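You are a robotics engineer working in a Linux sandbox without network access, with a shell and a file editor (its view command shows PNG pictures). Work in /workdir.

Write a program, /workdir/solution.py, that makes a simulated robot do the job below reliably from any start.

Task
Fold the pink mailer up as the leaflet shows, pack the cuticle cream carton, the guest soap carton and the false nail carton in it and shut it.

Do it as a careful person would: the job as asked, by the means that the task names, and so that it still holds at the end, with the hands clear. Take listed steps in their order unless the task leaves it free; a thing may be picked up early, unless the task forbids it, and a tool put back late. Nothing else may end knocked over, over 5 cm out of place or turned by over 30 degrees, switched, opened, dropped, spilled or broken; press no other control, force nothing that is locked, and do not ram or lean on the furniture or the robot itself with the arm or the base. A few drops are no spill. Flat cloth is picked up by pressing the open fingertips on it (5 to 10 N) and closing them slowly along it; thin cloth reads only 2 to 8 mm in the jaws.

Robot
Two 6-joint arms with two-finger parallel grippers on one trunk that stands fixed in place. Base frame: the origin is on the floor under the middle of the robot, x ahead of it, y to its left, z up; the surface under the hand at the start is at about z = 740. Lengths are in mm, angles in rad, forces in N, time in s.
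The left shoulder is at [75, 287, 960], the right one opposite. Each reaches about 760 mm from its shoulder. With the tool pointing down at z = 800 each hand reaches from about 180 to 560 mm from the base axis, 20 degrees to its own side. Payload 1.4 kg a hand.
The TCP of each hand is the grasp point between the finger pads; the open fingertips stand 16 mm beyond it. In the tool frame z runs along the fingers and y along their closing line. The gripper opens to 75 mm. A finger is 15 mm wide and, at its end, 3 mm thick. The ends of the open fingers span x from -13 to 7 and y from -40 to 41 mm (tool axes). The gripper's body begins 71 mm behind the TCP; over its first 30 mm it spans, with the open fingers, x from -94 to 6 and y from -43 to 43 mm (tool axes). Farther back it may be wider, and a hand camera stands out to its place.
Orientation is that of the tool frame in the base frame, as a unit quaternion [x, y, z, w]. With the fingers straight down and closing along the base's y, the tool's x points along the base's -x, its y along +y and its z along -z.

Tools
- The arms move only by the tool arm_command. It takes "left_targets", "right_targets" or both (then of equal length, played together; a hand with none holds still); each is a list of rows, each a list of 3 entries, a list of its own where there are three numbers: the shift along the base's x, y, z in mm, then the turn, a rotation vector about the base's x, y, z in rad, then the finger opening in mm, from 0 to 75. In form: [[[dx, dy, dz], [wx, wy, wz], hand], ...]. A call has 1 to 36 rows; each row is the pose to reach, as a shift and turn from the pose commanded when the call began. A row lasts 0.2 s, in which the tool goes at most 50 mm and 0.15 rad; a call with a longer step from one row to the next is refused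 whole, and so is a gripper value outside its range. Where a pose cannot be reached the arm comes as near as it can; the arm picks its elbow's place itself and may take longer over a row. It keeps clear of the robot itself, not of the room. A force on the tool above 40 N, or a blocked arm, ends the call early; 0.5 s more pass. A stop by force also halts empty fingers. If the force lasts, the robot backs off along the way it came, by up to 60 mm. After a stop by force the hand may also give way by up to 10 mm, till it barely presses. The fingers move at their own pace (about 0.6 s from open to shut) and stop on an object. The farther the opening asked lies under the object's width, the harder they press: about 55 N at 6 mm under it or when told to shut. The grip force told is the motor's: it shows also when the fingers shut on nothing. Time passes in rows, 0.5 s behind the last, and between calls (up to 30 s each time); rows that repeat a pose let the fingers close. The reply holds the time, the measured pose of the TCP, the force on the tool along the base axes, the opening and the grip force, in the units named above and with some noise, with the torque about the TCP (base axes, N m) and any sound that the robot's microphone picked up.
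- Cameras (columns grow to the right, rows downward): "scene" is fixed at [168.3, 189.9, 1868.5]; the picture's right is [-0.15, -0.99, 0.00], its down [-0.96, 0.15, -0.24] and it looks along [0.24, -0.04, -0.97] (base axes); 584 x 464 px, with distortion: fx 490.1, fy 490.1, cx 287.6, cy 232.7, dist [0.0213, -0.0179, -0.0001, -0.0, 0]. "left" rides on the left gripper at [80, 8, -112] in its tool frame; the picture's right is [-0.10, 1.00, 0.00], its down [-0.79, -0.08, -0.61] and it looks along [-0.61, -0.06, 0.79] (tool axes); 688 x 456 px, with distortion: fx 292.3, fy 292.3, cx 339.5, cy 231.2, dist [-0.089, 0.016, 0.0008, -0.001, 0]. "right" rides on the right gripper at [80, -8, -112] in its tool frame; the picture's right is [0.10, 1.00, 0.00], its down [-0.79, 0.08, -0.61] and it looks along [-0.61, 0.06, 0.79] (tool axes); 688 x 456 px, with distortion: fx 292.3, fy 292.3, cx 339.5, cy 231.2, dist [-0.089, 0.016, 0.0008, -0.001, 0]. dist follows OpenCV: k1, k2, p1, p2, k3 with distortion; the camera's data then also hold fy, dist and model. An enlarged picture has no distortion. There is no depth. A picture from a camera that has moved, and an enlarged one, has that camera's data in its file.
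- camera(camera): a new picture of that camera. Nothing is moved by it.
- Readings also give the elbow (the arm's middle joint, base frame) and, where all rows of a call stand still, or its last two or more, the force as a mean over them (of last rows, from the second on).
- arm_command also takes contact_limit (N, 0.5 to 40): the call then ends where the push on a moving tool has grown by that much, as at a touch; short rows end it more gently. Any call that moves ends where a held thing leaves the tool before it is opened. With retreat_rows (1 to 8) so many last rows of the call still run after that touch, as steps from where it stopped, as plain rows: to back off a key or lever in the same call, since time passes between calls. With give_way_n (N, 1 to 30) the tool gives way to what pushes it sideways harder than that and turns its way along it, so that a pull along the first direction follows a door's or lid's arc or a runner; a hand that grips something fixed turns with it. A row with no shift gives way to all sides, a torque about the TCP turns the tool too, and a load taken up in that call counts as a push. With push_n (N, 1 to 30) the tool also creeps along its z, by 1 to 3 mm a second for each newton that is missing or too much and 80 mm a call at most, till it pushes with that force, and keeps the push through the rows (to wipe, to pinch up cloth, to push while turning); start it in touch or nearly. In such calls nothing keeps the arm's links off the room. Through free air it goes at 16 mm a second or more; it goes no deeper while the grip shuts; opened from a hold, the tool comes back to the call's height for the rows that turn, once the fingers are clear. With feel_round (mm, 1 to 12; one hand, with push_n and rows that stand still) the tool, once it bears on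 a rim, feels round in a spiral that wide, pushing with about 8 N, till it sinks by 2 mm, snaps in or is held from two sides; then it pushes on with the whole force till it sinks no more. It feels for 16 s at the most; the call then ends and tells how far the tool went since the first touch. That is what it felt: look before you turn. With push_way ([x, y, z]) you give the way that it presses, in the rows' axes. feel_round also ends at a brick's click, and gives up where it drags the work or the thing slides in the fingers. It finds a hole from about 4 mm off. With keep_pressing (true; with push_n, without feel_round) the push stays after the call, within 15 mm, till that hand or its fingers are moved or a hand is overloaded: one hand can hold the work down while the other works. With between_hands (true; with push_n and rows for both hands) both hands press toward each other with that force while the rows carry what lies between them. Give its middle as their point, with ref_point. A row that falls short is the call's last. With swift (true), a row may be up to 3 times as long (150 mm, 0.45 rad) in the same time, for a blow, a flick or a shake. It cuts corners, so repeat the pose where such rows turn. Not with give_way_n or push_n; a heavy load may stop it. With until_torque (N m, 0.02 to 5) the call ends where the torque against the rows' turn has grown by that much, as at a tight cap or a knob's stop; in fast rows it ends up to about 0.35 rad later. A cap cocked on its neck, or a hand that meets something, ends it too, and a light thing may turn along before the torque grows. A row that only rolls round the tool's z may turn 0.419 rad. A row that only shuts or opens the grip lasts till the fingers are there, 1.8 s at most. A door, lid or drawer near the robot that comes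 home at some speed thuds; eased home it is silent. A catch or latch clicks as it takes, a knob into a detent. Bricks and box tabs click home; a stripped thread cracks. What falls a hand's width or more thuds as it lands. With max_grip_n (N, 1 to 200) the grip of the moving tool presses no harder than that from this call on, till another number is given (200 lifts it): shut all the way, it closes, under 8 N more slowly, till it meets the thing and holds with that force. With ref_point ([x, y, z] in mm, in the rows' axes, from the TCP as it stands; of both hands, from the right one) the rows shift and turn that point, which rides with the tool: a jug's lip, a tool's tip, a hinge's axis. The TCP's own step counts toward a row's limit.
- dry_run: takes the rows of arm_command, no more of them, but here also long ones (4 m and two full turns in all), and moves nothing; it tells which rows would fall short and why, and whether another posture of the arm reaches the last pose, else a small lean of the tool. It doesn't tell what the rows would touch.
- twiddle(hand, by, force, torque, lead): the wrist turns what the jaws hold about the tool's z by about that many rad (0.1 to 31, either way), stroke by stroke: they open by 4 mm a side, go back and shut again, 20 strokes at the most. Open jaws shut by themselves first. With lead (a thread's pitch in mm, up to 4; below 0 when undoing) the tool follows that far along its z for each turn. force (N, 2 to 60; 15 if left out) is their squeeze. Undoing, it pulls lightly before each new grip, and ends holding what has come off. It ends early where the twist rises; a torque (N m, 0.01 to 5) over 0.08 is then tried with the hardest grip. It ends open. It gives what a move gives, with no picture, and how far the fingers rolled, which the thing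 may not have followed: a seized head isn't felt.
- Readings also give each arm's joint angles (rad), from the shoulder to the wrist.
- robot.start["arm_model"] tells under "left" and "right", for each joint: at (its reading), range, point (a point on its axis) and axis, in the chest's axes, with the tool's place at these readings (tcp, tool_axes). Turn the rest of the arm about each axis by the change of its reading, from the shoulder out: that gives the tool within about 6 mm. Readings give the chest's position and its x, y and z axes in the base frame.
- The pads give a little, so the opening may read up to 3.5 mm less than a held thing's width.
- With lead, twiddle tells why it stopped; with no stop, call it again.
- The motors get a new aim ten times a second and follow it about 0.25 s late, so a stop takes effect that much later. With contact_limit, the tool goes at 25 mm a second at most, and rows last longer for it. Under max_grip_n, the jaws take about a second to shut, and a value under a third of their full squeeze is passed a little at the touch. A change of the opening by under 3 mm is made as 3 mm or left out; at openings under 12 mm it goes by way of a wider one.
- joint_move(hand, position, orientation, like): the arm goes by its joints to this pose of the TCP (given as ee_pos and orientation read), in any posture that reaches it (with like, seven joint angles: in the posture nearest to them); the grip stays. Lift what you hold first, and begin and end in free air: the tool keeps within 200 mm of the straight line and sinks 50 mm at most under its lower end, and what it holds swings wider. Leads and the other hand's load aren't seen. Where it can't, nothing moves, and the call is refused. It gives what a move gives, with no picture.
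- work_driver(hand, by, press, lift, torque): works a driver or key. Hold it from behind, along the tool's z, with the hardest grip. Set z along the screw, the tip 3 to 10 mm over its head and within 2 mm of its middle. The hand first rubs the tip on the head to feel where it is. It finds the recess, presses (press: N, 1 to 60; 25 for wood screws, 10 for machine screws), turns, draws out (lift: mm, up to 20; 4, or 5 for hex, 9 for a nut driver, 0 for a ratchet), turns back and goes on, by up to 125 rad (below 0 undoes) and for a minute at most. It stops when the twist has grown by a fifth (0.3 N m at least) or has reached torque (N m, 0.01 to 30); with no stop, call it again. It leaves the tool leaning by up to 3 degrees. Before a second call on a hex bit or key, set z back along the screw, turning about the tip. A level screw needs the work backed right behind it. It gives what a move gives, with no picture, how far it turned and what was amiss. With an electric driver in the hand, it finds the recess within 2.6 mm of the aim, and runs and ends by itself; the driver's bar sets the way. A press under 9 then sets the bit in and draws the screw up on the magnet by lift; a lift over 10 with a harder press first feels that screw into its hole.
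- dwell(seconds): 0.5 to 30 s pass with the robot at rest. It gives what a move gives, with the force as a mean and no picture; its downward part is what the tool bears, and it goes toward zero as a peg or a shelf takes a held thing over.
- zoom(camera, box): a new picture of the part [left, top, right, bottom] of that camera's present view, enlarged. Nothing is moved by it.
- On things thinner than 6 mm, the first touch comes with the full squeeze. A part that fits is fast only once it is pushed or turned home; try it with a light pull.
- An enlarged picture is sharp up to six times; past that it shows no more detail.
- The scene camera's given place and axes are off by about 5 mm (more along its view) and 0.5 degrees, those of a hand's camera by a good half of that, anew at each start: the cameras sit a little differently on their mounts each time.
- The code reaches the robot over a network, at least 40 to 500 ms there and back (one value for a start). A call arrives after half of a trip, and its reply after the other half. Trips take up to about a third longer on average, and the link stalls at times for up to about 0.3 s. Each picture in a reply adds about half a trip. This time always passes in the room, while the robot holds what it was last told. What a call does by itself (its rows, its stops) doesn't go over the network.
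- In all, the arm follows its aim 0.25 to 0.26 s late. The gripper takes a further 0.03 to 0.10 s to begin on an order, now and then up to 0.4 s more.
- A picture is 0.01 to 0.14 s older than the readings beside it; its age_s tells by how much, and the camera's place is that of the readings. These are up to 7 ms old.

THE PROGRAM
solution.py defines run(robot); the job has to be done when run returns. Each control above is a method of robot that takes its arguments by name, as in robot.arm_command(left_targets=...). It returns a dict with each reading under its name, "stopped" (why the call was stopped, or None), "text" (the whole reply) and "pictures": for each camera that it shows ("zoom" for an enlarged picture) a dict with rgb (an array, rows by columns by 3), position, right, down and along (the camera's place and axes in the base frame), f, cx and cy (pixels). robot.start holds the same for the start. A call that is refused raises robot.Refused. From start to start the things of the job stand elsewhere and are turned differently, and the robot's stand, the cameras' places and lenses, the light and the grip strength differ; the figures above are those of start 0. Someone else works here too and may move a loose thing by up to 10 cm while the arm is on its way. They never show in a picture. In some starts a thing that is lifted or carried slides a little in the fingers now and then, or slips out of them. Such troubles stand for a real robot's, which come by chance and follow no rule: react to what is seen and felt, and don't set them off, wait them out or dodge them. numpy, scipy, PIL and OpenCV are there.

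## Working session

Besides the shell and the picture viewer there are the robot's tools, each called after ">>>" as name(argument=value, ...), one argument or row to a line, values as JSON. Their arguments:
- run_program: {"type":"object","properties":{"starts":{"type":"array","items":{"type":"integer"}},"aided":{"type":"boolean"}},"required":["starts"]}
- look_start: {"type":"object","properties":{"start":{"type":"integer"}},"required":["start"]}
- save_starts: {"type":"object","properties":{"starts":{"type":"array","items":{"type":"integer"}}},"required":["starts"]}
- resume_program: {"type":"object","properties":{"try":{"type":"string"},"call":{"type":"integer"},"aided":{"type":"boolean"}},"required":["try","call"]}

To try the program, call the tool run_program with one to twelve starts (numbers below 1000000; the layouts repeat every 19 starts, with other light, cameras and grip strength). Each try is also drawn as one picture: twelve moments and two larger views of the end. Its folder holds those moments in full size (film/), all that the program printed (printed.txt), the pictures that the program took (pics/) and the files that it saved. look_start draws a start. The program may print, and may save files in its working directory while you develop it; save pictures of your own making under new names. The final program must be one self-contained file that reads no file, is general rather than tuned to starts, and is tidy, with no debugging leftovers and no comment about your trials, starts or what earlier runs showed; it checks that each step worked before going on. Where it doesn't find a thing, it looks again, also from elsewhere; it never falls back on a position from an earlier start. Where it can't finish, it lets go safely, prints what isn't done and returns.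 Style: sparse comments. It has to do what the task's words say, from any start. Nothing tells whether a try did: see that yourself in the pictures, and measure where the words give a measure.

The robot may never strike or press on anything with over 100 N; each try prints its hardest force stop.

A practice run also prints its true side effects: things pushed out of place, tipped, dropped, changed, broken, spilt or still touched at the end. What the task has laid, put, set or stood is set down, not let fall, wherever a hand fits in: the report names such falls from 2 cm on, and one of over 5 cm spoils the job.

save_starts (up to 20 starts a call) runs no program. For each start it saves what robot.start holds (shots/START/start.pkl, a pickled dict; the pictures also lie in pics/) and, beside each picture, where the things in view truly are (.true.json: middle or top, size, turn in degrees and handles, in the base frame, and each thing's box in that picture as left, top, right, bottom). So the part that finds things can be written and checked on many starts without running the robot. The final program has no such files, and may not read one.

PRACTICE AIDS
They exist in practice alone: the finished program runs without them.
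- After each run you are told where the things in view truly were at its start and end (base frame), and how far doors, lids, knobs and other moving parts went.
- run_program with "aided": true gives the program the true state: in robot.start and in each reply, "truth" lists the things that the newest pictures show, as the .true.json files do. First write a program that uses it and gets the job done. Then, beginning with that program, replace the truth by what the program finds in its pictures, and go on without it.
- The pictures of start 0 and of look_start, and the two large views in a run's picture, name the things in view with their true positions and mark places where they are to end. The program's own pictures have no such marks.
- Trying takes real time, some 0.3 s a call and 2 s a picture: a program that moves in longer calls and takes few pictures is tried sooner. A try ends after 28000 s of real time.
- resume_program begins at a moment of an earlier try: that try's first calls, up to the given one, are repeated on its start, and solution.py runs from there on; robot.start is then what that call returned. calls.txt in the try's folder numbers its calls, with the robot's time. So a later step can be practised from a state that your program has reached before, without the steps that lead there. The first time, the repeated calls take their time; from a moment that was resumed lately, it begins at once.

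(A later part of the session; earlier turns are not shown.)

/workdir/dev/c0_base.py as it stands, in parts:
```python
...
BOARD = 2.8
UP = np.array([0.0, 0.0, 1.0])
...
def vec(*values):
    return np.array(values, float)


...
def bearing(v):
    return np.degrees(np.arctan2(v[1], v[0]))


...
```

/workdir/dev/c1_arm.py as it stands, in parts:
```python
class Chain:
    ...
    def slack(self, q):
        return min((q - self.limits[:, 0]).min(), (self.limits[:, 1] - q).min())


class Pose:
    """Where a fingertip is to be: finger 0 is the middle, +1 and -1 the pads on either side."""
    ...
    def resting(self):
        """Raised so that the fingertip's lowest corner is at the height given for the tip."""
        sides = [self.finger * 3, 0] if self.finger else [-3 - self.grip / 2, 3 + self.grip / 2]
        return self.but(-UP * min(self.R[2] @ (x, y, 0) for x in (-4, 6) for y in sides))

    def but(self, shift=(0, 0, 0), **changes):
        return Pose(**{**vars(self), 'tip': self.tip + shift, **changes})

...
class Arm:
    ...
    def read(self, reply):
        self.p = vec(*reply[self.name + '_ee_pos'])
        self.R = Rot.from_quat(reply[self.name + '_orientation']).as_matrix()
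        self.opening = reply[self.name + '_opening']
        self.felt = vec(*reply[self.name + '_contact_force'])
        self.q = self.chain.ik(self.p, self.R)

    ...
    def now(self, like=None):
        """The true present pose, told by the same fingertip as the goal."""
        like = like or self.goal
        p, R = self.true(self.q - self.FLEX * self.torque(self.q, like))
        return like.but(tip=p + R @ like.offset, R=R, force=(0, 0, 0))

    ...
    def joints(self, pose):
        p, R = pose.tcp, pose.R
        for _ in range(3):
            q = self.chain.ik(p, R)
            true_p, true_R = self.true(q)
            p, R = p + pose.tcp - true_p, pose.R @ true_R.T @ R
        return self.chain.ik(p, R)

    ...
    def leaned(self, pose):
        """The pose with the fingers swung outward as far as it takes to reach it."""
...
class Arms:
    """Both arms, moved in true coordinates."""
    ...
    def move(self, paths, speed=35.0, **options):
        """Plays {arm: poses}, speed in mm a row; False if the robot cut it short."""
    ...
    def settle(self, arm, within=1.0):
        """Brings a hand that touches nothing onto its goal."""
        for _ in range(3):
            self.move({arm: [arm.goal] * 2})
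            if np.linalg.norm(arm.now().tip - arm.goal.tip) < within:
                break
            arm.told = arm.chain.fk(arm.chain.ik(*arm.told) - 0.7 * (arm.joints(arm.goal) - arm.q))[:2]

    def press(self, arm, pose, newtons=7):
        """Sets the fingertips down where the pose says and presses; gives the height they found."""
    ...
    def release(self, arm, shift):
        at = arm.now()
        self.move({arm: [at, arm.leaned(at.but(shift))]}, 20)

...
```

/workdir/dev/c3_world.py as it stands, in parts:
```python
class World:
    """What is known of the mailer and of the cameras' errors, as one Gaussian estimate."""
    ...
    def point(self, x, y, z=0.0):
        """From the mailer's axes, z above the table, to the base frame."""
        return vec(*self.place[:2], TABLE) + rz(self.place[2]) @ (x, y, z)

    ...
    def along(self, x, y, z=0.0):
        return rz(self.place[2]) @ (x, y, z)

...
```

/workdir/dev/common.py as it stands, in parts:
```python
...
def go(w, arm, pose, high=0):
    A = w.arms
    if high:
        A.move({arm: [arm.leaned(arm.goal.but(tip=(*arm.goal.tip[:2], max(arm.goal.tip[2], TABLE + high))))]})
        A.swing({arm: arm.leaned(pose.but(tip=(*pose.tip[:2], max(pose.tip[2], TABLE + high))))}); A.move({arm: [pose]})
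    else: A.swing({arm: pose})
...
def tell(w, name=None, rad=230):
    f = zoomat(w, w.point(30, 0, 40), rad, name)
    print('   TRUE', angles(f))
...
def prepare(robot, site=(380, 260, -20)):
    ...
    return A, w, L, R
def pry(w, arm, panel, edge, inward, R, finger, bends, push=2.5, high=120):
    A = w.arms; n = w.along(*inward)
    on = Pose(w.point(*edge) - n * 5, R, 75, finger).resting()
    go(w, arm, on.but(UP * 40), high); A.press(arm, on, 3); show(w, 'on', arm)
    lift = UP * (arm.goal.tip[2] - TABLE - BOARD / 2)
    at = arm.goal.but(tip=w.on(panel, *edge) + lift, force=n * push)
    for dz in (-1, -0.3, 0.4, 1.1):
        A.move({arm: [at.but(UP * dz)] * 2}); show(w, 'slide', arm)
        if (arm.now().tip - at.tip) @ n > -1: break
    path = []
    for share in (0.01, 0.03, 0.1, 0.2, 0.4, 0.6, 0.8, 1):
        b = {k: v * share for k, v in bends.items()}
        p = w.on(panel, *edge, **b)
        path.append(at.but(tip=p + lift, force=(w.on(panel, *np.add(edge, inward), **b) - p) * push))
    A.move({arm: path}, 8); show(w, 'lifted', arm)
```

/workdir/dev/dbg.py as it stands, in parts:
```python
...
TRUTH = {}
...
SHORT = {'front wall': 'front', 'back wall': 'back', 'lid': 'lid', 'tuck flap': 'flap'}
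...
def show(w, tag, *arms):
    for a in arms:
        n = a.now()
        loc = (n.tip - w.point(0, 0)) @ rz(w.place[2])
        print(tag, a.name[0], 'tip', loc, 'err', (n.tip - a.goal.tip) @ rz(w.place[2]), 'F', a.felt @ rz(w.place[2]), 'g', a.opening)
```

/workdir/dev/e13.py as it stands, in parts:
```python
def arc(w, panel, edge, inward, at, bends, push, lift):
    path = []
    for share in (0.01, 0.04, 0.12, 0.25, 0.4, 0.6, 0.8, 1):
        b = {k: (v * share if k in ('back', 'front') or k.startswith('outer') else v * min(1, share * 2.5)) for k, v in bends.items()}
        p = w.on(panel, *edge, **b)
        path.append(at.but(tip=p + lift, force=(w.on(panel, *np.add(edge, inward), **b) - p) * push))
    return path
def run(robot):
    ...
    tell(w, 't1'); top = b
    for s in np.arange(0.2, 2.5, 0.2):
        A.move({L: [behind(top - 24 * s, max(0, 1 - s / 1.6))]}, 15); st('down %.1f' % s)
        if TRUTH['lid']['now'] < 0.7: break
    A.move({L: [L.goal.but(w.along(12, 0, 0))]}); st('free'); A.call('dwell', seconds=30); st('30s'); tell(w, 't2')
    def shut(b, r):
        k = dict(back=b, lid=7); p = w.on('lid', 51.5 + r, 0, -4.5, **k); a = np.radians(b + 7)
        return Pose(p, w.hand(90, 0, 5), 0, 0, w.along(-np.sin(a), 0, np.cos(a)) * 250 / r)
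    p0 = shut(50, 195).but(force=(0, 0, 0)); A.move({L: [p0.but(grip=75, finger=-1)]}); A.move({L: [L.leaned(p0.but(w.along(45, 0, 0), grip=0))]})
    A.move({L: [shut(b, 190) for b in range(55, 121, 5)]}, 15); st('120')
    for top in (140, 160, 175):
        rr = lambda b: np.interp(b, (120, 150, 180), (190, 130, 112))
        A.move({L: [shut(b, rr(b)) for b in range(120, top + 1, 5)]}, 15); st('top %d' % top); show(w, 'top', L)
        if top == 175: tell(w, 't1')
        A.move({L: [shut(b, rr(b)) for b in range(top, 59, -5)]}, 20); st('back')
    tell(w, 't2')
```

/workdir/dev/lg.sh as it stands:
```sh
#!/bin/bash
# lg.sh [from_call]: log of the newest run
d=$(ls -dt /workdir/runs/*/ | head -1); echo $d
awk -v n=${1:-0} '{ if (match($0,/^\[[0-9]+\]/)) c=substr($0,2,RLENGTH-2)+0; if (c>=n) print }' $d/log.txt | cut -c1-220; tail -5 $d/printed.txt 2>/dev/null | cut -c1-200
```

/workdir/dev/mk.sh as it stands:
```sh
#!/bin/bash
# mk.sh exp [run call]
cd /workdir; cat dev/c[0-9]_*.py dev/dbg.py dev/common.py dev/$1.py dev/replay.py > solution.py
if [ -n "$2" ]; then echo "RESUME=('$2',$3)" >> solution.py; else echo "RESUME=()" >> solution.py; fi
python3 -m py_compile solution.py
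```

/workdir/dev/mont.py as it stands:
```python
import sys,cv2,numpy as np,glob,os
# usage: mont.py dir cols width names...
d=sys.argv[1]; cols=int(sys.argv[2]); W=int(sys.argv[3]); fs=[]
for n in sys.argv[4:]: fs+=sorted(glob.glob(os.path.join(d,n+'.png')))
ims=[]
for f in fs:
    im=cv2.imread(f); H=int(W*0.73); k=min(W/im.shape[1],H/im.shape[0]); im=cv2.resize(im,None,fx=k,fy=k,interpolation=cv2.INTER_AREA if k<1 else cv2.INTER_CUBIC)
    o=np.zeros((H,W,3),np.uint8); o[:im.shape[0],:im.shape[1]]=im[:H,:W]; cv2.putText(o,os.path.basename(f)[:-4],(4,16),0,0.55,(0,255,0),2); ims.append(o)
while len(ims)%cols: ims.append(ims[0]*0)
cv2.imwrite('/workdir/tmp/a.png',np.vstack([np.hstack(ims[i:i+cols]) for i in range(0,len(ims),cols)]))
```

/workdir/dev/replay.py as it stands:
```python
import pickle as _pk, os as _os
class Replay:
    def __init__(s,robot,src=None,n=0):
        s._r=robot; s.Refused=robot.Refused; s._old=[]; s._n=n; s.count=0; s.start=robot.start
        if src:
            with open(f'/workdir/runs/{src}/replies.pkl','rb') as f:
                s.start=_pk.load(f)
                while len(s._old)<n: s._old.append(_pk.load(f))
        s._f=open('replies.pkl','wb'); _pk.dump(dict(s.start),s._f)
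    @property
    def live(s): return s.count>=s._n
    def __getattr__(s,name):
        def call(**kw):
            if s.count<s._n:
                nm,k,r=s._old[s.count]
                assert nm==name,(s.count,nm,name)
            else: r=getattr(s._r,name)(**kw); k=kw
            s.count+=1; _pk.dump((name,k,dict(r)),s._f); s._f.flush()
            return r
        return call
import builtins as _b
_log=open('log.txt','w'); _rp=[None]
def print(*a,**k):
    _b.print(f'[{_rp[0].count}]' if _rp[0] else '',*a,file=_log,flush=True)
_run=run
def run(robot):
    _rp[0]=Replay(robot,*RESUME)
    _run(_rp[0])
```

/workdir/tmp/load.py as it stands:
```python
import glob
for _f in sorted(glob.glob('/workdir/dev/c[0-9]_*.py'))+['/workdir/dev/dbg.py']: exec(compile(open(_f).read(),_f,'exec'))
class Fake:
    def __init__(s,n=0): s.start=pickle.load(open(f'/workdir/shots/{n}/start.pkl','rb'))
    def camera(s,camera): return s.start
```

```bash
cd /workdir && dev/lg.sh 283; python3 dev/mont.py $(ls -dt runs/*/ | head -1) 2 500 't?'
```

```text
/workdir/runs/030_start0/
[286] 120 130.4 2.0 -45.9
[288] top 140 139.0 33.9 -90.8
[288] top l tip [-83.8   1.1  94.1] err [-16.6   1.1   1.1] F [-1.5  0.3  5. ] g 2.3
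[290] back 39.7 31.4 14.9
[292] top 160 136.3 67.9 -120.9
[292] top l tip [-76.2   1.   42.5] err [-10.1   1.    1.4] F [-0.4  5.1 15.6] g 2.3
[294] back 35.5 43.6 4.5
[295] CUT stopped in row 29 (left hand): the force on the tool passed its limit at 55 N (the readings are from after the stop); the commanded pose is now the measured one []
[296] top 175 136.2 68.0 -121.9
[296] top l tip [-78.6   0.5  42.8] err [-0.1  0.  -0.1] F [ 2.6  3.7 12. ] g 2.3
[297]    TRUE [308.0, 260.0, 741.0] yaw -2.0 tilt 0 | back=136.2 lid=68.0 bearR=-2.3 fearR=1.0 flap=-121.9
[298] CUT stopped in row 3 (left hand): the force on the tool passed its limit at 48 N (the readings are from after the stop); the commanded pose is now the measured one []
[299] back 136.4 67.8 -122.5
[300]    TRUE [308.0, 260.0, 741.0] yaw -2.0 tilt 0 | back=136.4 lid=67.7 bearR=-2.5 fearR=1.0 flap=-122.5
```

```bash
cd /workdir && python3 - <<'E'
s=open('dev/e13.py').read()
s=s.replace("A.move({L: [p0.but(grip=75, finger=-1)]}); A.move({L: [L.leaned(p0.but(w.along(45, 0, 0), grip=0))]})",
"up = L.leaned(L.goal.but(UP * 50, force=(0, 0, 0))); A.move({L: [up]}); A.move({L: [up.but(grip=0)] * 4}); A.move({L: [L.leaned(p0.but(w.along(10, 0, 70)))]})")
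open('dev/e13.py','w').write(s)
E
dev/mk.sh e13 029_start0 282
```

```text
(no output)
```

>>> resume_program(
  try="029_start0",
  call=282,
  aided=true,
)

```text
start 0: the program ran to its end; ended at 454 s after 19 calls; force stops 0; side effects: gift right inner is still touched; gift flap is still touched; picture: runs/031_start0/film.png
truly, at the start (base frame, mm): pink mailer middle [381.0, 204.0, 741.0], turned -89.0 degrees; cuticle cream carton middle [433.0, -132.0, 753.0], turned 134.0 degrees; pink mailer top [385.0, 204.0, 743.0], turned -89.0 degrees; guest soap carton middle [389.0, -173.0, 752.0], turned 134.0 degrees; false nail carton middle [344.0, -216.0, 752.0], turned 134.0 degrees; gift tray middle [389.0, -173.0, 746.0], turned 134.0 degrees; pink mailer right front ear middle [301.0, 95.0, 741.0], turned to -0.0 degrees (shut 90.0, open 0.0); pink mailer right inner wall middle [384.0, 15.0, 741.0], turned to -0.0 degrees (shut 90.0, open 0.0); pink mailer front wall middle [299.0, 202.0, 741.0], turned to 0.0 degrees (shut 90.0, open 0.0); pink mailer right outer wall middle [383.0, 84.0, 741.0], turned to -0.0 degrees (shut 90.0, open 0.0); pink mailer right wall top middle [383.0, 49.0, 741.0], turned to -0.0 degrees (shut 90.0, open 0.0); pink mailer right back ear middle [464.0, 97.0, 741.0], turned to 0.0 degrees (shut 90.0, open 0.0); pink mailer left front ear middle [298.0, 310.0, 741.0], turned to -0.0 degrees (shut 90.0, open 0.0); pink mailer back wall middle [464.0, 205.0, 741.0], turned to -0.0 degrees (shut 90.0, open 0.0); pink mailer left outer wall middle [379.0, 324.0, 741.0], turned to -0.0 degrees (shut 90.0, open 0.0); pink mailer left wall top middle [379.0, 358.0, 741.0], turned to -0.0 degrees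 (shut 90.0, open 0.0)
truly, at the end (base frame, mm): pink mailer middle [323.0, 258.0, 742.0], turned -96.0 degrees; cuticle cream carton middle [433.0, -132.0, 753.0], turned 134.0 degrees; pink mailer top [327.0, 257.0, 743.0], turned -96.0 degrees; guest soap carton middle [389.0, -173.0, 752.0], turned 134.0 degrees; false nail carton middle [344.0, -216.0, 752.0], turned 134.0 degrees; pink mailer right inner wall middle [302.0, 70.0, 741.0], turned to 0.2 degrees (shut 90.0, open 0.0); pink mailer tuck flap middle [455.0, 243.0, 902.0], turned to 51.4 degrees (shut 90.0, open 0.0); pink mailer right wall top middle [306.0, 104.0, 741.0], turned to -0.2 degrees (shut 90.0, open 0.0); pink mailer right outer wall middle [309.0, 139.0, 742.0], turned to -0.0 degrees (shut 90.0, open 0.0); pink mailer lid middle [439.0, 245.0, 833.0], turned to 7.8 degrees (shut 90.0, open 0.0); pink mailer right back ear middle [381.0, 143.0, 765.0], turned to -0.8 degrees (shut 90.0, open 0.0); pink mailer left lid wing middle [450.0, 344.0, 833.0], turned to -0.1 degrees (shut 90.0, open 0.0); pink mailer right front ear middle [230.0, 160.0, 742.0], turned to 0.3 degrees (shut 90.0, open 0.0); pink mailer right lid wing middle [428.0, 145.0, 833.0], turned to 0.0 degrees (shut 90.0, open 0.0); pink mailer back wall middle [394.0, 250.0, 766.0], turned to 51.0 degrees (shut 90.0, open 0.0); pink mailer left back ear middle [405.0, 357.0, 765.0], turned to -0.8 degrees (shut 90.0, open 0.0)
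truly, parts that move: pink mailer right front ear turns from 90 (shut) to 0 (open) degrees: -0 at the start, -0 to 0.3 on the way, 0.3 at the end; pink mailer right inner wall turns from 90 (shut) to 0 (open) degrees: -0 at the start, -0 to 0.2 on the way, 0.2 at the end; pink mailer front wall turns from 90 (shut) to 0 (open) degrees: 0 at the start, 0 to 0 on the way, 0 at the end; pink mailer right outer wall turns from 90 (shut) to 0 (open) degrees: -0 at the start, -0 to -0 on the way, -0 at the end; pink mailer right wall top turns from 90 (shut) to 0 (open) degrees: -0 at the start, -0.2 to -0 on the way, -0.2 at the end; pink mailer right back ear turns from 90 (shut) to 0 (open) degrees: 0 at the start, -0.8 to 0 on the way, -0.8 at the end; pink mailer left front ear turns from 90 (shut) to 0 (open) degrees: -0 at the start, -0 to 0.1 on the way, 0.1 at the end; pink mailer back wall turns from 90 (shut) to 0 (open) degrees: -0 at the start, -0 to 118.1 on the way, 51 at the end
```

```bash
cd /workdir && dev/lg.sh 283; python3 dev/mont.py $(ls -dt runs/*/ | head -1) 2 500 't?'
```

```text
/workdir/runs/031_start0/
[287] 120 102.7 10.4 57.9
[289] top 140 117.8 12.4 99.1
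[289] top l tip [-85.9  -1.9  95.6] err [-18.6  -1.9   2.5] F [-2.6 -1.2  3.4] g 0.0
[291] back 62.8 2.2 51.4
[293] top 160 62.8 26.0 84.3
[293] top l tip [-97.2   2.2  43.1] err [-31.1   2.2   2. ] F [-4.6  2.1  4.5] g 0.0
[295] back 50.4 7.8 51.8
[297] top 175 53.5 7.8 51.8
[297] top l tip [-64.6   0.6   9.3] err [-1.2  0.6 -0.3] F [-0.1  0.1  1.4] g 0.0
[298]    TRUE [323.0, 258.0, 742.0] yaw -6.0 tilt 0 | back=53.5 bearR=-0.8
[300] back 51.0 7.8 51.4
[301]    TRUE [323.0, 258.0, 742.0] yaw -6.0 tilt 0 | back=51.0 bearL=-0.8 lid=7.8 bearR=-0.8 flap=51.4
```

```bash
cd /workdir
cat > dev/ops.py <<'E'
class Arc:
    """The circle that a panel's edge follows about a level hinge."""
    def __init__(self, w, hinge, out, radius, moment):
        self.pivot, self.out, self.radius, self.moment = w.point(*hinge, BOARD / 2), w.along(*out), radius, moment
    def way(self, angle):
        return self.out * np.cos(np.radians(angle)) + UP * np.sin(np.radians(angle))
    def at(self, angle):
        return self.pivot + self.radius * self.way(angle)
    def push(self, angle, share, inward=0.0):
        return self.way(angle + 90) * self.moment / self.radius * np.clip(share, 0, 1) - self.way(angle) * inward
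    def hand(self, side, lean, roll=0):
        """Closing along the arc's plane, finger `side` outermost, the tips swung inward by lean."""
        return hand(bearing(self.out) - 90 * side, roll, -side * lean)
def rest(top): return max(0, 0.55 * (top - 10))
def hold(w, arm, x, y, R, newtons=16):
    A = w.arms
    if arm.goal.force[2] < -1: A.release(arm, UP * 45)
    pose = Pose(w.point(x, y, BOARD), R, 0).resting()
    go(w, arm, pose.but(UP * 45)); return A.press(arm, pose, newtons)
def pry(w, arm, arc, side, top, push, lean=10, grip=30):
    A = w.arms
    on = Pose(arc.at(0) + arc.out * 5 - UP * BOARD / 2, arc.hand(side, lean), grip, side).resting()
    go(w, arm, on.but(UP * 40)); A.press(arm, on)
    lift = UP * (arm.now().tip[2] - arc.pivot[2])
    def pose(a, share, n=push): return on.but(tip=arc.at(a) + lift, force=arc.push(a, share, n))
    A.move({arm: [pose(0, 0, max(8, push)).but(force=-arc.out * max(8, push) - UP * 3)] * 3})
    first = np.degrees(vec(0, 1, 2.5, 5, 9) / arc.radius)
    A.move({arm: [pose(a, a / 14) for a in [*first, *np.linspace(first[-1], top, 8)[1:]]]}, 8)
    show(w, 'pried', arm); tell(w)
    back = [pose(top + (rest(top) - top) * s, 1 - s) for s in np.linspace(0, 1, 5)]
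    A.move({arm: back + [pose(rest(top), 0, 0).but(arc.way(rest(top)) * 6)]}, 12)
    A.release(arm, arc.way(rest(top)) * 8 + UP * 25); tell(w)
def sweep(w, arm, arc, side, start, top, leans, depth=20, grip=40, end=None):
    A = w.arms
    def pose(a, share):
        lean = np.interp(a, *leans)
        tip = arc.at(a) - depth * arc.way(max(90 - lean, a)) - arc.way(a + 90) * BOARD / 2
        return Pose(tip, arc.hand(side, lean), grip, side, arc.push(a, share, np.interp(a, (30, 70), (0.8, 0)) * arc.moment / arc.radius))
    p0 = pose(start, 0).but(arc.out * 8, force=(0, 0, 0))
    go(w, arm, arm.leaned(p0.but(UP * 50))); A.move({arm: [p0]}); A.settle(arm)
    A.move({arm: [pose(start, 0)] + [pose(a, (a - start) / 25) for a in np.linspace(start, top, 30)]}, 12)
    show(w, 'swept', arm); tell(w, 'top%d' % arc.radius)
    end = end or rest(top) - 12
    A.move({arm: [pose(a, (a - end) / (top - end)) for a in np.linspace(top, end, 12)]}, 20)
    A.release(arm, arc.out * 10 + UP * 35); tell(w, 'rest%d' % arc.radius)
def true(name): return TRUTH[{v: k for k, v in SHORT.items()}[name]]['now']
E
cat > dev/e14.py <<'E'
def run(robot):
    A, w, L, R = prepare(robot, (385, 255, -15))
    print(hold(w, R, 75, -55, w.hand(80, 40, 0), 18))
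    pry(w, L, Arc(w, (51.5, -55), (-1, 0), 165.1, 350), 1, 52, 7)
    print(hold(w, R, 15, -55, w.hand(80, 35, 0), 20))
    pry(w, L, Arc(w, (-51.5, -55), (-1, 0), 62.1, 350), 1, 60, 12)
E
sed -i 's#dev/common.py dev/$1.py#dev/common.py dev/ops.py dev/$1.py#' dev/mk.sh; python3 - <<'E'
s=open('/workdir/dev/common.py').read()
s=s[:s.index("def pry(")]
open('/workdir/dev/common.py','w').write(s)
E
cat > tmp/r1.py <<'E'
exec(open('tmp/load.py').read()); exec(open('dev/ops.py').read())
A=Arms(Fake(0)); w=World(A); L,R=A.left,A.right
w.place[:]=(385,255,-15)
for side in (1,-1):
    a=Arc(w,(51.5,-55),(-1,0),165,350); p=Pose(a.at(0),a.hand(side,10),30,side); print(side,p.R[:,2],p.tcp-p.tip,p.R[:,0],np.degrees(L.joints(p)))
    a=Arc(w,(51.5,0),(1,0),219,350); p=Pose(a.at(19)-UP*20,a.hand(side,-20),40,side); print(side,p.R[:,2],p.tcp-p.tip,p.R[:,0],np.degrees(L.joints(p)),L.chain.slack(L.joints(p)))
for q in ((75,-55,40),(15,-55,35)): print(R.chain.slack(R.joints(Pose(w.point(q[0],q[1],3),w.hand(80,q[2],0),0))))
E
python3 tmp/r1.py
```

```text
1 [ 0.2 -0.  -1. ] [11.2 -3.  20.3] [-0.3 -1.   0. ] [ -6.4   0.5  68.1 -78.5  -1.5  81.5]
1 [ 0.3 -0.1 -0.9] [-24.1   6.5  10.1] [0.3 1.  0. ] [-15.4  46.5 -20.8 -45.7   0.1 -89.6] 0.49486871260619614
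-1 [ 0.2 -0.  -1. ] [11.2 -3.  20.3] [0.3 1.  0. ] [-31.7   1.6  66.6 -77.7   2.9 -73.6]
-1 [ 0.3 -0.1 -0.9] [-24.1   6.5  10.1] [-0.3 -1.   0. ] [ -5.4  48.5 -24.6 -43.6  -3.3  81. ] 0.5580150277428637
0.5747254248874196
0.6051399491684443
```

```bash
cd /workdir; ls dev tmp runs | head -120; cat dev/mk.sh; cat dev/lg.sh
```

```text
dev:
c0_base.py
c1_arm.py
c2_blank.py
c3_world.py
common.py
dbg.py
e1.py
e10.py
e11.py
e12.py
e13.py
e14.py
e2.py
e3.py
e4.py
e5.py
e6.py
e7.py
e8.py
e9.py
lg.sh
lib0.py
mk.sh
model.py
mont.py
ops.py
replay.py

runs:
002_start0
003_start0
004_start0
005_start0
006_start0
007_start0
008_start0
009_start0
010_start0
010_start16
011_start0
012_start0
013_start0
014_start0
015_start0
016_start0
017_start0
018_start0
019_start0
020_start0
021_start0
022_start0
023_start0
024_start0
025_start0
026_start0
027_start0
028_start0
029_start0
030_start0
031_start0

tmp:
a.png
cal.pkl
cal.py
cal2.py
dry.py
dry2.py
dry3.py
dry4.py
dryS.pkl
fr.py
geo.py
k1.py
load.py
maps.py
r1.py
r2.py
rect.py
sc0.png
sc1.png
sc2.png
sc3.png
stiff.py
t1.py
#!/bin/bash
# mk.sh exp [run call]
cd /workdir; cat dev/c[0-9]_*.py dev/dbg.py dev/common.py dev/ops.py dev/$1.py dev/replay.py > solution.py
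if [ -n "$2" ]; then echo "RESUME=('$2',$3)" >> solution.py; else echo "RESUME=()" >> solution.py; fi
python3 -m py_compile solution.py
#!/bin/bash
# lg.sh [from_call]: log of the newest run
d=$(ls -dt /workdir/runs/*/ | head -1); echo $d
awk -v n=${1:-0} '{ if (match($0,/^\[[0-9]+\]/)) c=substr($0,2,RLENGTH-2)+0; if (c>=n) print }' $d/log.txt | cut -c1-220; tail -5 $d/printed.txt 2>/dev/null | cut -c1-200
```

```bash
cd /workdir; cat dev/c0_base.py dev/c1_arm.py
```

```text
import cv2
import numpy as np
from scipy.spatial.transform import Rotation as Rot

TABLE = 740.0
BOARD = 2.8
UP = np.array([0.0, 0.0, 1.0])
DOWN = np.diag([-1.0, 1.0, -1.0])


class Failed(Exception):
    """A step that could not be done."""


def vec(*values):
    return np.array(values, float)


def rv(rotvec):
    return Rot.from_rotvec(rotvec).as_matrix()


def rz(degrees):
    return rv([0, 0, np.radians(degrees)])


def log(R):
    return Rot.from_matrix(R).as_rotvec()


def heading(degrees):
    return rz(degrees)[:, 0]


def bearing(v):
    return np.degrees(np.arctan2(v[1], v[0]))


def wrap(degrees):
    return (degrees + 180) % 360 - 180


def hand(facing=0.0, ahead=0.0, left=0.0):
    """A hand whose camera is opposite to `facing`, its fingertips swung ahead and to the left."""
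    return rz(facing) @ rv([0, -np.radians(ahead), 0]) @ rv([np.radians(left), 0, 0]) @ DOWN


class Chain:
    """An arm's kinematics in closed form: a swivel, three pitch joints, a wrist swing and a roll."""

    def __init__(self, model, chest):
        joints = [0, 1, 3, 4, 5, 6]
        at, limits, point, axis = (np.array(model[k], float)[joints] for k in ('at', 'range', 'point', 'axis'))
        point, tcp = point + chest, np.add(model['tcp'], chest)
        R = Rot.from_matrix(np.transpose(model['tool_axes'])).as_matrix()
        self.foot = point[0] * (1, 1, 0)
        swivel = bearing(axis[1]) - 90
        radial = heading(swivel)
        wrist = point[5] + axis[5] * ((point[4] - point[5]) @ axis[5])
        self.tool = (tcp - wrist) @ R
        wrist_angles = Rot.from_matrix(rz(-swivel) @ R @ DOWN).as_euler('YXZ')
        plane = [(p - self.foot) @ radial - 1j * p[2] for p in (*point[1:4], wrist)]
        self.shoulder, self.links = plane[0], np.diff(plane)
        self.links[2] *= np.exp(-1j * wrist_angles[0])
        self.bend = np.angle(self.links[1] / self.links[0])
        self.zero = vec(np.radians(swivel), 0, 0, *wrist_angles)
        sign = np.sign([axis[0, 2], 1, 1, 1, axis[4] @ radial, -axis[5] @ R[:, 2]])
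        self.limits = np.sort(self.zero[:, None] + sign[:, None] * (limits - at[:, None]), axis=1)
        self.limits[2] = 0.3 - self.bend, 2.98 - at[2]

    def fk(self, q):
        """Tool position and rotation, and a point on and the direction of each joint axis."""
        pitch = np.cumsum(q[1:4])
        plane = self.shoulder + np.cumsum([0, *(self.links * np.exp(1j * pitch))])
        swivel = rz(np.degrees(q[0]))
        points = self.foot + np.outer(plane.real, swivel[:, 0]) - np.outer(plane.imag, UP)
        R = swivel @ Rot.from_euler('YXZ', [pitch[2], q[4], q[5]]).as_matrix() @ DOWN
        swing = swivel[:, 0] * np.cos(pitch[2]) - UP * np.sin(pitch[2])
        axes = np.array([UP, *[swivel[:, 1]] * 3, swing, -R[:, 2]])
        return points[3] + R @ self.tool, R, np.array([self.foot, *points, points[3]]), axes

    def ik(self, p, R):
        wrist = p - R @ self.tool - self.foot
        swivel = bearing(wrist)
        pitch, swing, roll = Rot.from_matrix(rz(-swivel) @ R @ DOWN).as_euler('YXZ')
        span = np.hypot(*wrist[:2]) - 1j * wrist[2] - self.shoulder - self.links[2] * np.exp(1j * pitch)
        a, b = abs(self.links[:2])
        elbow = np.arccos(np.clip((abs(span) ** 2 - a * a - b * b) / (2 * a * b), -1, 1)) - self.bend
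        upper = np.angle(span / (self.links[0] + self.links[1] * np.exp(1j * elbow)))
        return vec(np.radians(swivel), upper, elbow, pitch - upper - elbow, swing, roll)

    def slack(self, q):
        return min((q - self.limits[:, 0]).min(), (self.limits[:, 1] - q).min())


class Pose:
    """Where a fingertip is to be: finger 0 is the middle, +1 and -1 the pads on either side."""

    def __init__(self, tip, R, grip=0.0, finger=0, force=(0, 0, 0)):
        self.tip, self.R, self.grip, self.finger = np.array(tip, float), R, grip, finger
        self.force = np.array(force, float)

    @property
    def offset(self):
        return vec(0, self.finger * self.grip / 2, 18)

    @property
    def tcp(self):
        return self.tip - self.R @ self.offset

    def resting(self):
        """Raised so that the fingertip's lowest corner is at the height given for the tip."""
        sides = [self.finger * 3, 0] if self.finger else [-3 - self.grip / 2, 3 + self.grip / 2]
        return self.but(-UP * min(self.R[2] @ (x, y, 0) for x in (-4, 6) for y in sides))

    def but(self, shift=(0, 0, 0), **changes):
        return Pose(**{**vars(self), 'tip': self.tip + shift, **changes})

    def toward(self, other, share):
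        def mix(a, b):
            return a + (b - a) * share
        return Pose(mix(self.tip, other.tip), rv(log(other.R @ self.R.T) * share) @ self.R,
                    mix(self.grip, other.grip), mix(self.finger, other.finger), mix(self.force, other.force))


class Arm:
    """One arm with the errors of its readings: joint zeros, sag, the base's place and the camera's."""

    GIVE = 1e-3 / vec(330, 330, 330, 17, 11.5, 11.5)
    FLEX = 1e-3 / 1100
    FRICTION = np.radians([0.12, 0.15, 0.15, 0.33, 0.33, 0.4])
    PLAY = np.radians(0.08)
    SPREAD = np.r_[np.radians([1, 1, 1, 2.5, 1.5, 2.5]), [1e-5] * 2, np.radians([0.8] * 3), [8] * 3,
                   np.radians([0.4] * 3), [2.5] * 3]

    def __init__(self, name, start):
        self.name = name
        self.chain = Chain(start['arm_model'][name], vec(*start['chest position']).round(-1))
        self.error = np.zeros(len(self.SPREAD))
        self.lead = np.zeros(6)
        self.read(start)
        self.let_rest()
        self.goal = self.now(Pose(UP, DOWN, self.opening))

    def read(self, reply):
        self.p = vec(*reply[self.name + '_ee_pos'])
        self.R = Rot.from_quat(reply[self.name + '_orientation']).as_matrix()
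        self.opening = reply[self.name + '_opening']
        self.felt = vec(*reply[self.name + '_contact_force'])
        self.q = self.chain.ik(self.p, self.R)

    def let_rest(self):
        """With nothing touched, the reading tells what the motors were last told."""
        self.told = self.chain.fk(self.q + self.lead)[:2]

    def levers(self, q):
        p, _, points, _ = self.chain.fk(q)
        return (p - points[1:3]) @ heading(np.degrees(q[0])) - 300

    def true(self, q):
        q = q + self.error[:6] + self.PLAY * -self.lead / self.FRICTION
        q[1:3] += self.error[6:8] * self.levers(q)
        p, R = self.chain.fk(q)[:2]
        base, pivot = rv(self.error[8:11]), self.chain.foot + UP * 900
        return base @ (p - pivot) + pivot + self.error[11:14], base @ R

    def twists(self, eye, eye_axes):
        """How each error turns and shifts the hand's camera."""
        _, _, points, axes = self.chain.fk(self.q)
        turn = np.r_[axes, axes[1:3] * self.levers(self.q)[:, None], np.eye(3), np.zeros((3, 3)),
                     eye_axes.T, np.zeros((3, 3))]
        about = np.r_[points, points[1:3], [self.chain.foot + UP * 900] * 6, [eye] * 6]
        shift = np.cross(about, turn)
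        shift[11:14], shift[17:20] = np.eye(3), eye_axes.T
        return np.c_[turn, shift]

    def eye(self, p, R):
        """The true place of the camera that is read at p, R."""
        tcp, tool = self.true(self.q)
        fix = tool @ self.R.T
        return tcp + fix @ (p - self.p + R @ self.error[17:20]), fix @ R @ rv(self.error[14:17])

    def now(self, like=None):
        """The true present pose, told by the same fingertip as the goal."""
        like = like or self.goal
        p, R = self.true(self.q - self.FLEX * self.torque(self.q, like))
        return like.but(tip=p + R @ like.offset, R=R, force=(0, 0, 0))

    def torque(self, q, pose):
        p, R, points, axes = self.chain.fk(q)
        return np.cross(axes, p + R @ pose.offset - points) @ pose.force

    def joints(self, pose):
        p, R = pose.tcp, pose.R
        for _ in range(3):
            q = self.chain.ik(p, R)
            true_p, true_R = self.true(q)
            p, R = p + pose.tcp - true_p, pose.R @ true_R.T @ R
        return self.chain.ik(p, R)

    def reaches(self, *poses, slack=0.03):
        return all(self.chain.slack(self.joints(pose)) > slack for pose in poses)

    def leaned(self, pose):
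        """The pose with the fingers swung outward as far as it takes to reach it."""
        axis = np.cross(heading(bearing(pose.tip - self.chain.foot)), UP)
        for lean in range(0, 65, 4):
            tried = pose.but(R=rv(axis * np.radians(lean)) @ pose.R)
            if self.reaches(tried, slack=0.06):
                return tried
        return pose

    def rows(self, poses):
        """Rows that lead the soft joints through the poses, ahead by their friction and the force."""
        out = []
        (p0, R0), before = self.told, self.joints(self.goal)
        for pose in poses:
            q = self.joints(pose)
            self.lead = np.clip(self.lead + 3 * (q - before), -self.FRICTION, self.FRICTION)
            before = q
            p, R = self.told = self.chain.fk(q + self.lead + (self.GIVE + self.FLEX) * self.torque(q, pose))[:2]
            out.append([(p - p0).tolist(), log(R @ R0.T).tolist(), float(np.clip(pose.grip, 0, 75))])
        self.goal = poses[-1]
        return out


class Arms:
    """Both arms, moved in true coordinates."""

    def __init__(self, robot):
        self.robot = robot
        self.left, self.right = Arm('left', robot.start), Arm('right', robot.start)

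    def call(self, control, **arguments):
        reply = getattr(self.robot, control)(**arguments)
        if 'left_ee_pos' in reply:
            self.left.read(reply)
            self.right.read(reply)
        return reply

    def move(self, paths, speed=35.0, **options):
        """Plays {arm: poses}, speed in mm a row; False if the robot cut it short."""
        steps = {}
        for arm, path in paths.items():
            steps[arm], at = [], arm.goal
            for pose in path:
                n = int(np.ceil(max(np.linalg.norm(pose.tcp - at.tcp) / speed,
                                    np.linalg.norm(log(pose.R @ at.R.T)) / min(0.11, 0.015 * speed),
                                    np.linalg.norm(pose.force - at.force) / 3, 0.5)))
                steps[arm] += [at.toward(pose, (i + 1) / n) for i in range(n)]
                at = pose
            if not arm.reaches(*steps[arm], slack=0):
                raise Failed(f'the {arm.name} hand cannot reach {pose.tip.round()}')
        count = max(map(len, steps.values()))
        for first in range(0, count, 36):
            rows = range(first, min(count, first + 36))
            targets = {arm.name + '_targets': arm.rows([poses[min(i, len(poses) - 1)] for i in rows])
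                       for arm, poses in steps.items()}
            reply = self.call('arm_command', **targets, **options)
            if reply['stopped'] or 'out of reach' in reply['text']:
                print('CUT', reply['stopped'], [l for l in reply['text'].split('\n') if 'reach' in l])
                for arm in steps:
                    arm.let_rest()
                    arm.goal = arm.now()
                return False
        return True

    def swing(self, goals):
        """Takes the hands to their goals by turning each joint evenly."""
        paths = {}
        for arm, goal in goals.items():
            a, b = arm.joints(arm.goal), arm.joints(goal)
            between = np.linspace(a, b, int(abs(b - a).max() / 0.09) + 2)[1:-1]
            paths[arm] = [goal.but(tip=p + R @ goal.offset, R=R) for p, R in map(arm.true, between)] + [goal]
        return self.move(paths, 45)

    def settle(self, arm, within=1.0):
        """Brings a hand that touches nothing onto its goal."""
        for _ in range(3):
            self.move({arm: [arm.goal] * 2})
            if np.linalg.norm(arm.now().tip - arm.goal.tip) < within:
                break
            arm.told = arm.chain.fk(arm.chain.ik(*arm.told) - 0.7 * (arm.joints(arm.goal) - arm.q))[:2]

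    def press(self, arm, pose, newtons=7):
        """Sets the fingertips down where the pose says and presses; gives the height they found."""
        self.move({arm: [pose.but(UP * 10)]})
        self.settle(arm)
        self.move({arm: [pose.but(UP * 2), pose.but(force=-UP * 7)]}, 6)
        for _ in range(4):
            sink = arm.now().tip[2] - arm.goal.tip[2] if arm.felt[2] > 5 else -2.5
            if abs(sink) < 1.2:
                break
            self.move({arm: [arm.goal.but(UP * sink)]})
        if newtons != 7:
            self.move({arm: [arm.goal.but(force=-UP * newtons)]})
        return arm.now().tip[2] - pose.tip[2]

    def release(self, arm, shift):
        at = arm.now()
        self.move({arm: [at, arm.leaned(at.but(shift))]}, 20)

    def insist(self, arm, way):
        """Pushes on along a way until the fingertip has got as far as its goal."""
        target = arm.goal.tip
        for _ in range(4):
            short = (target - arm.now().tip) @ way
            if short < 0.7 or (arm.goal.tip - target) @ way > 20:
                break
            self.move({arm: [arm.goal.but(way * min(short, 8))]})
        return short
```

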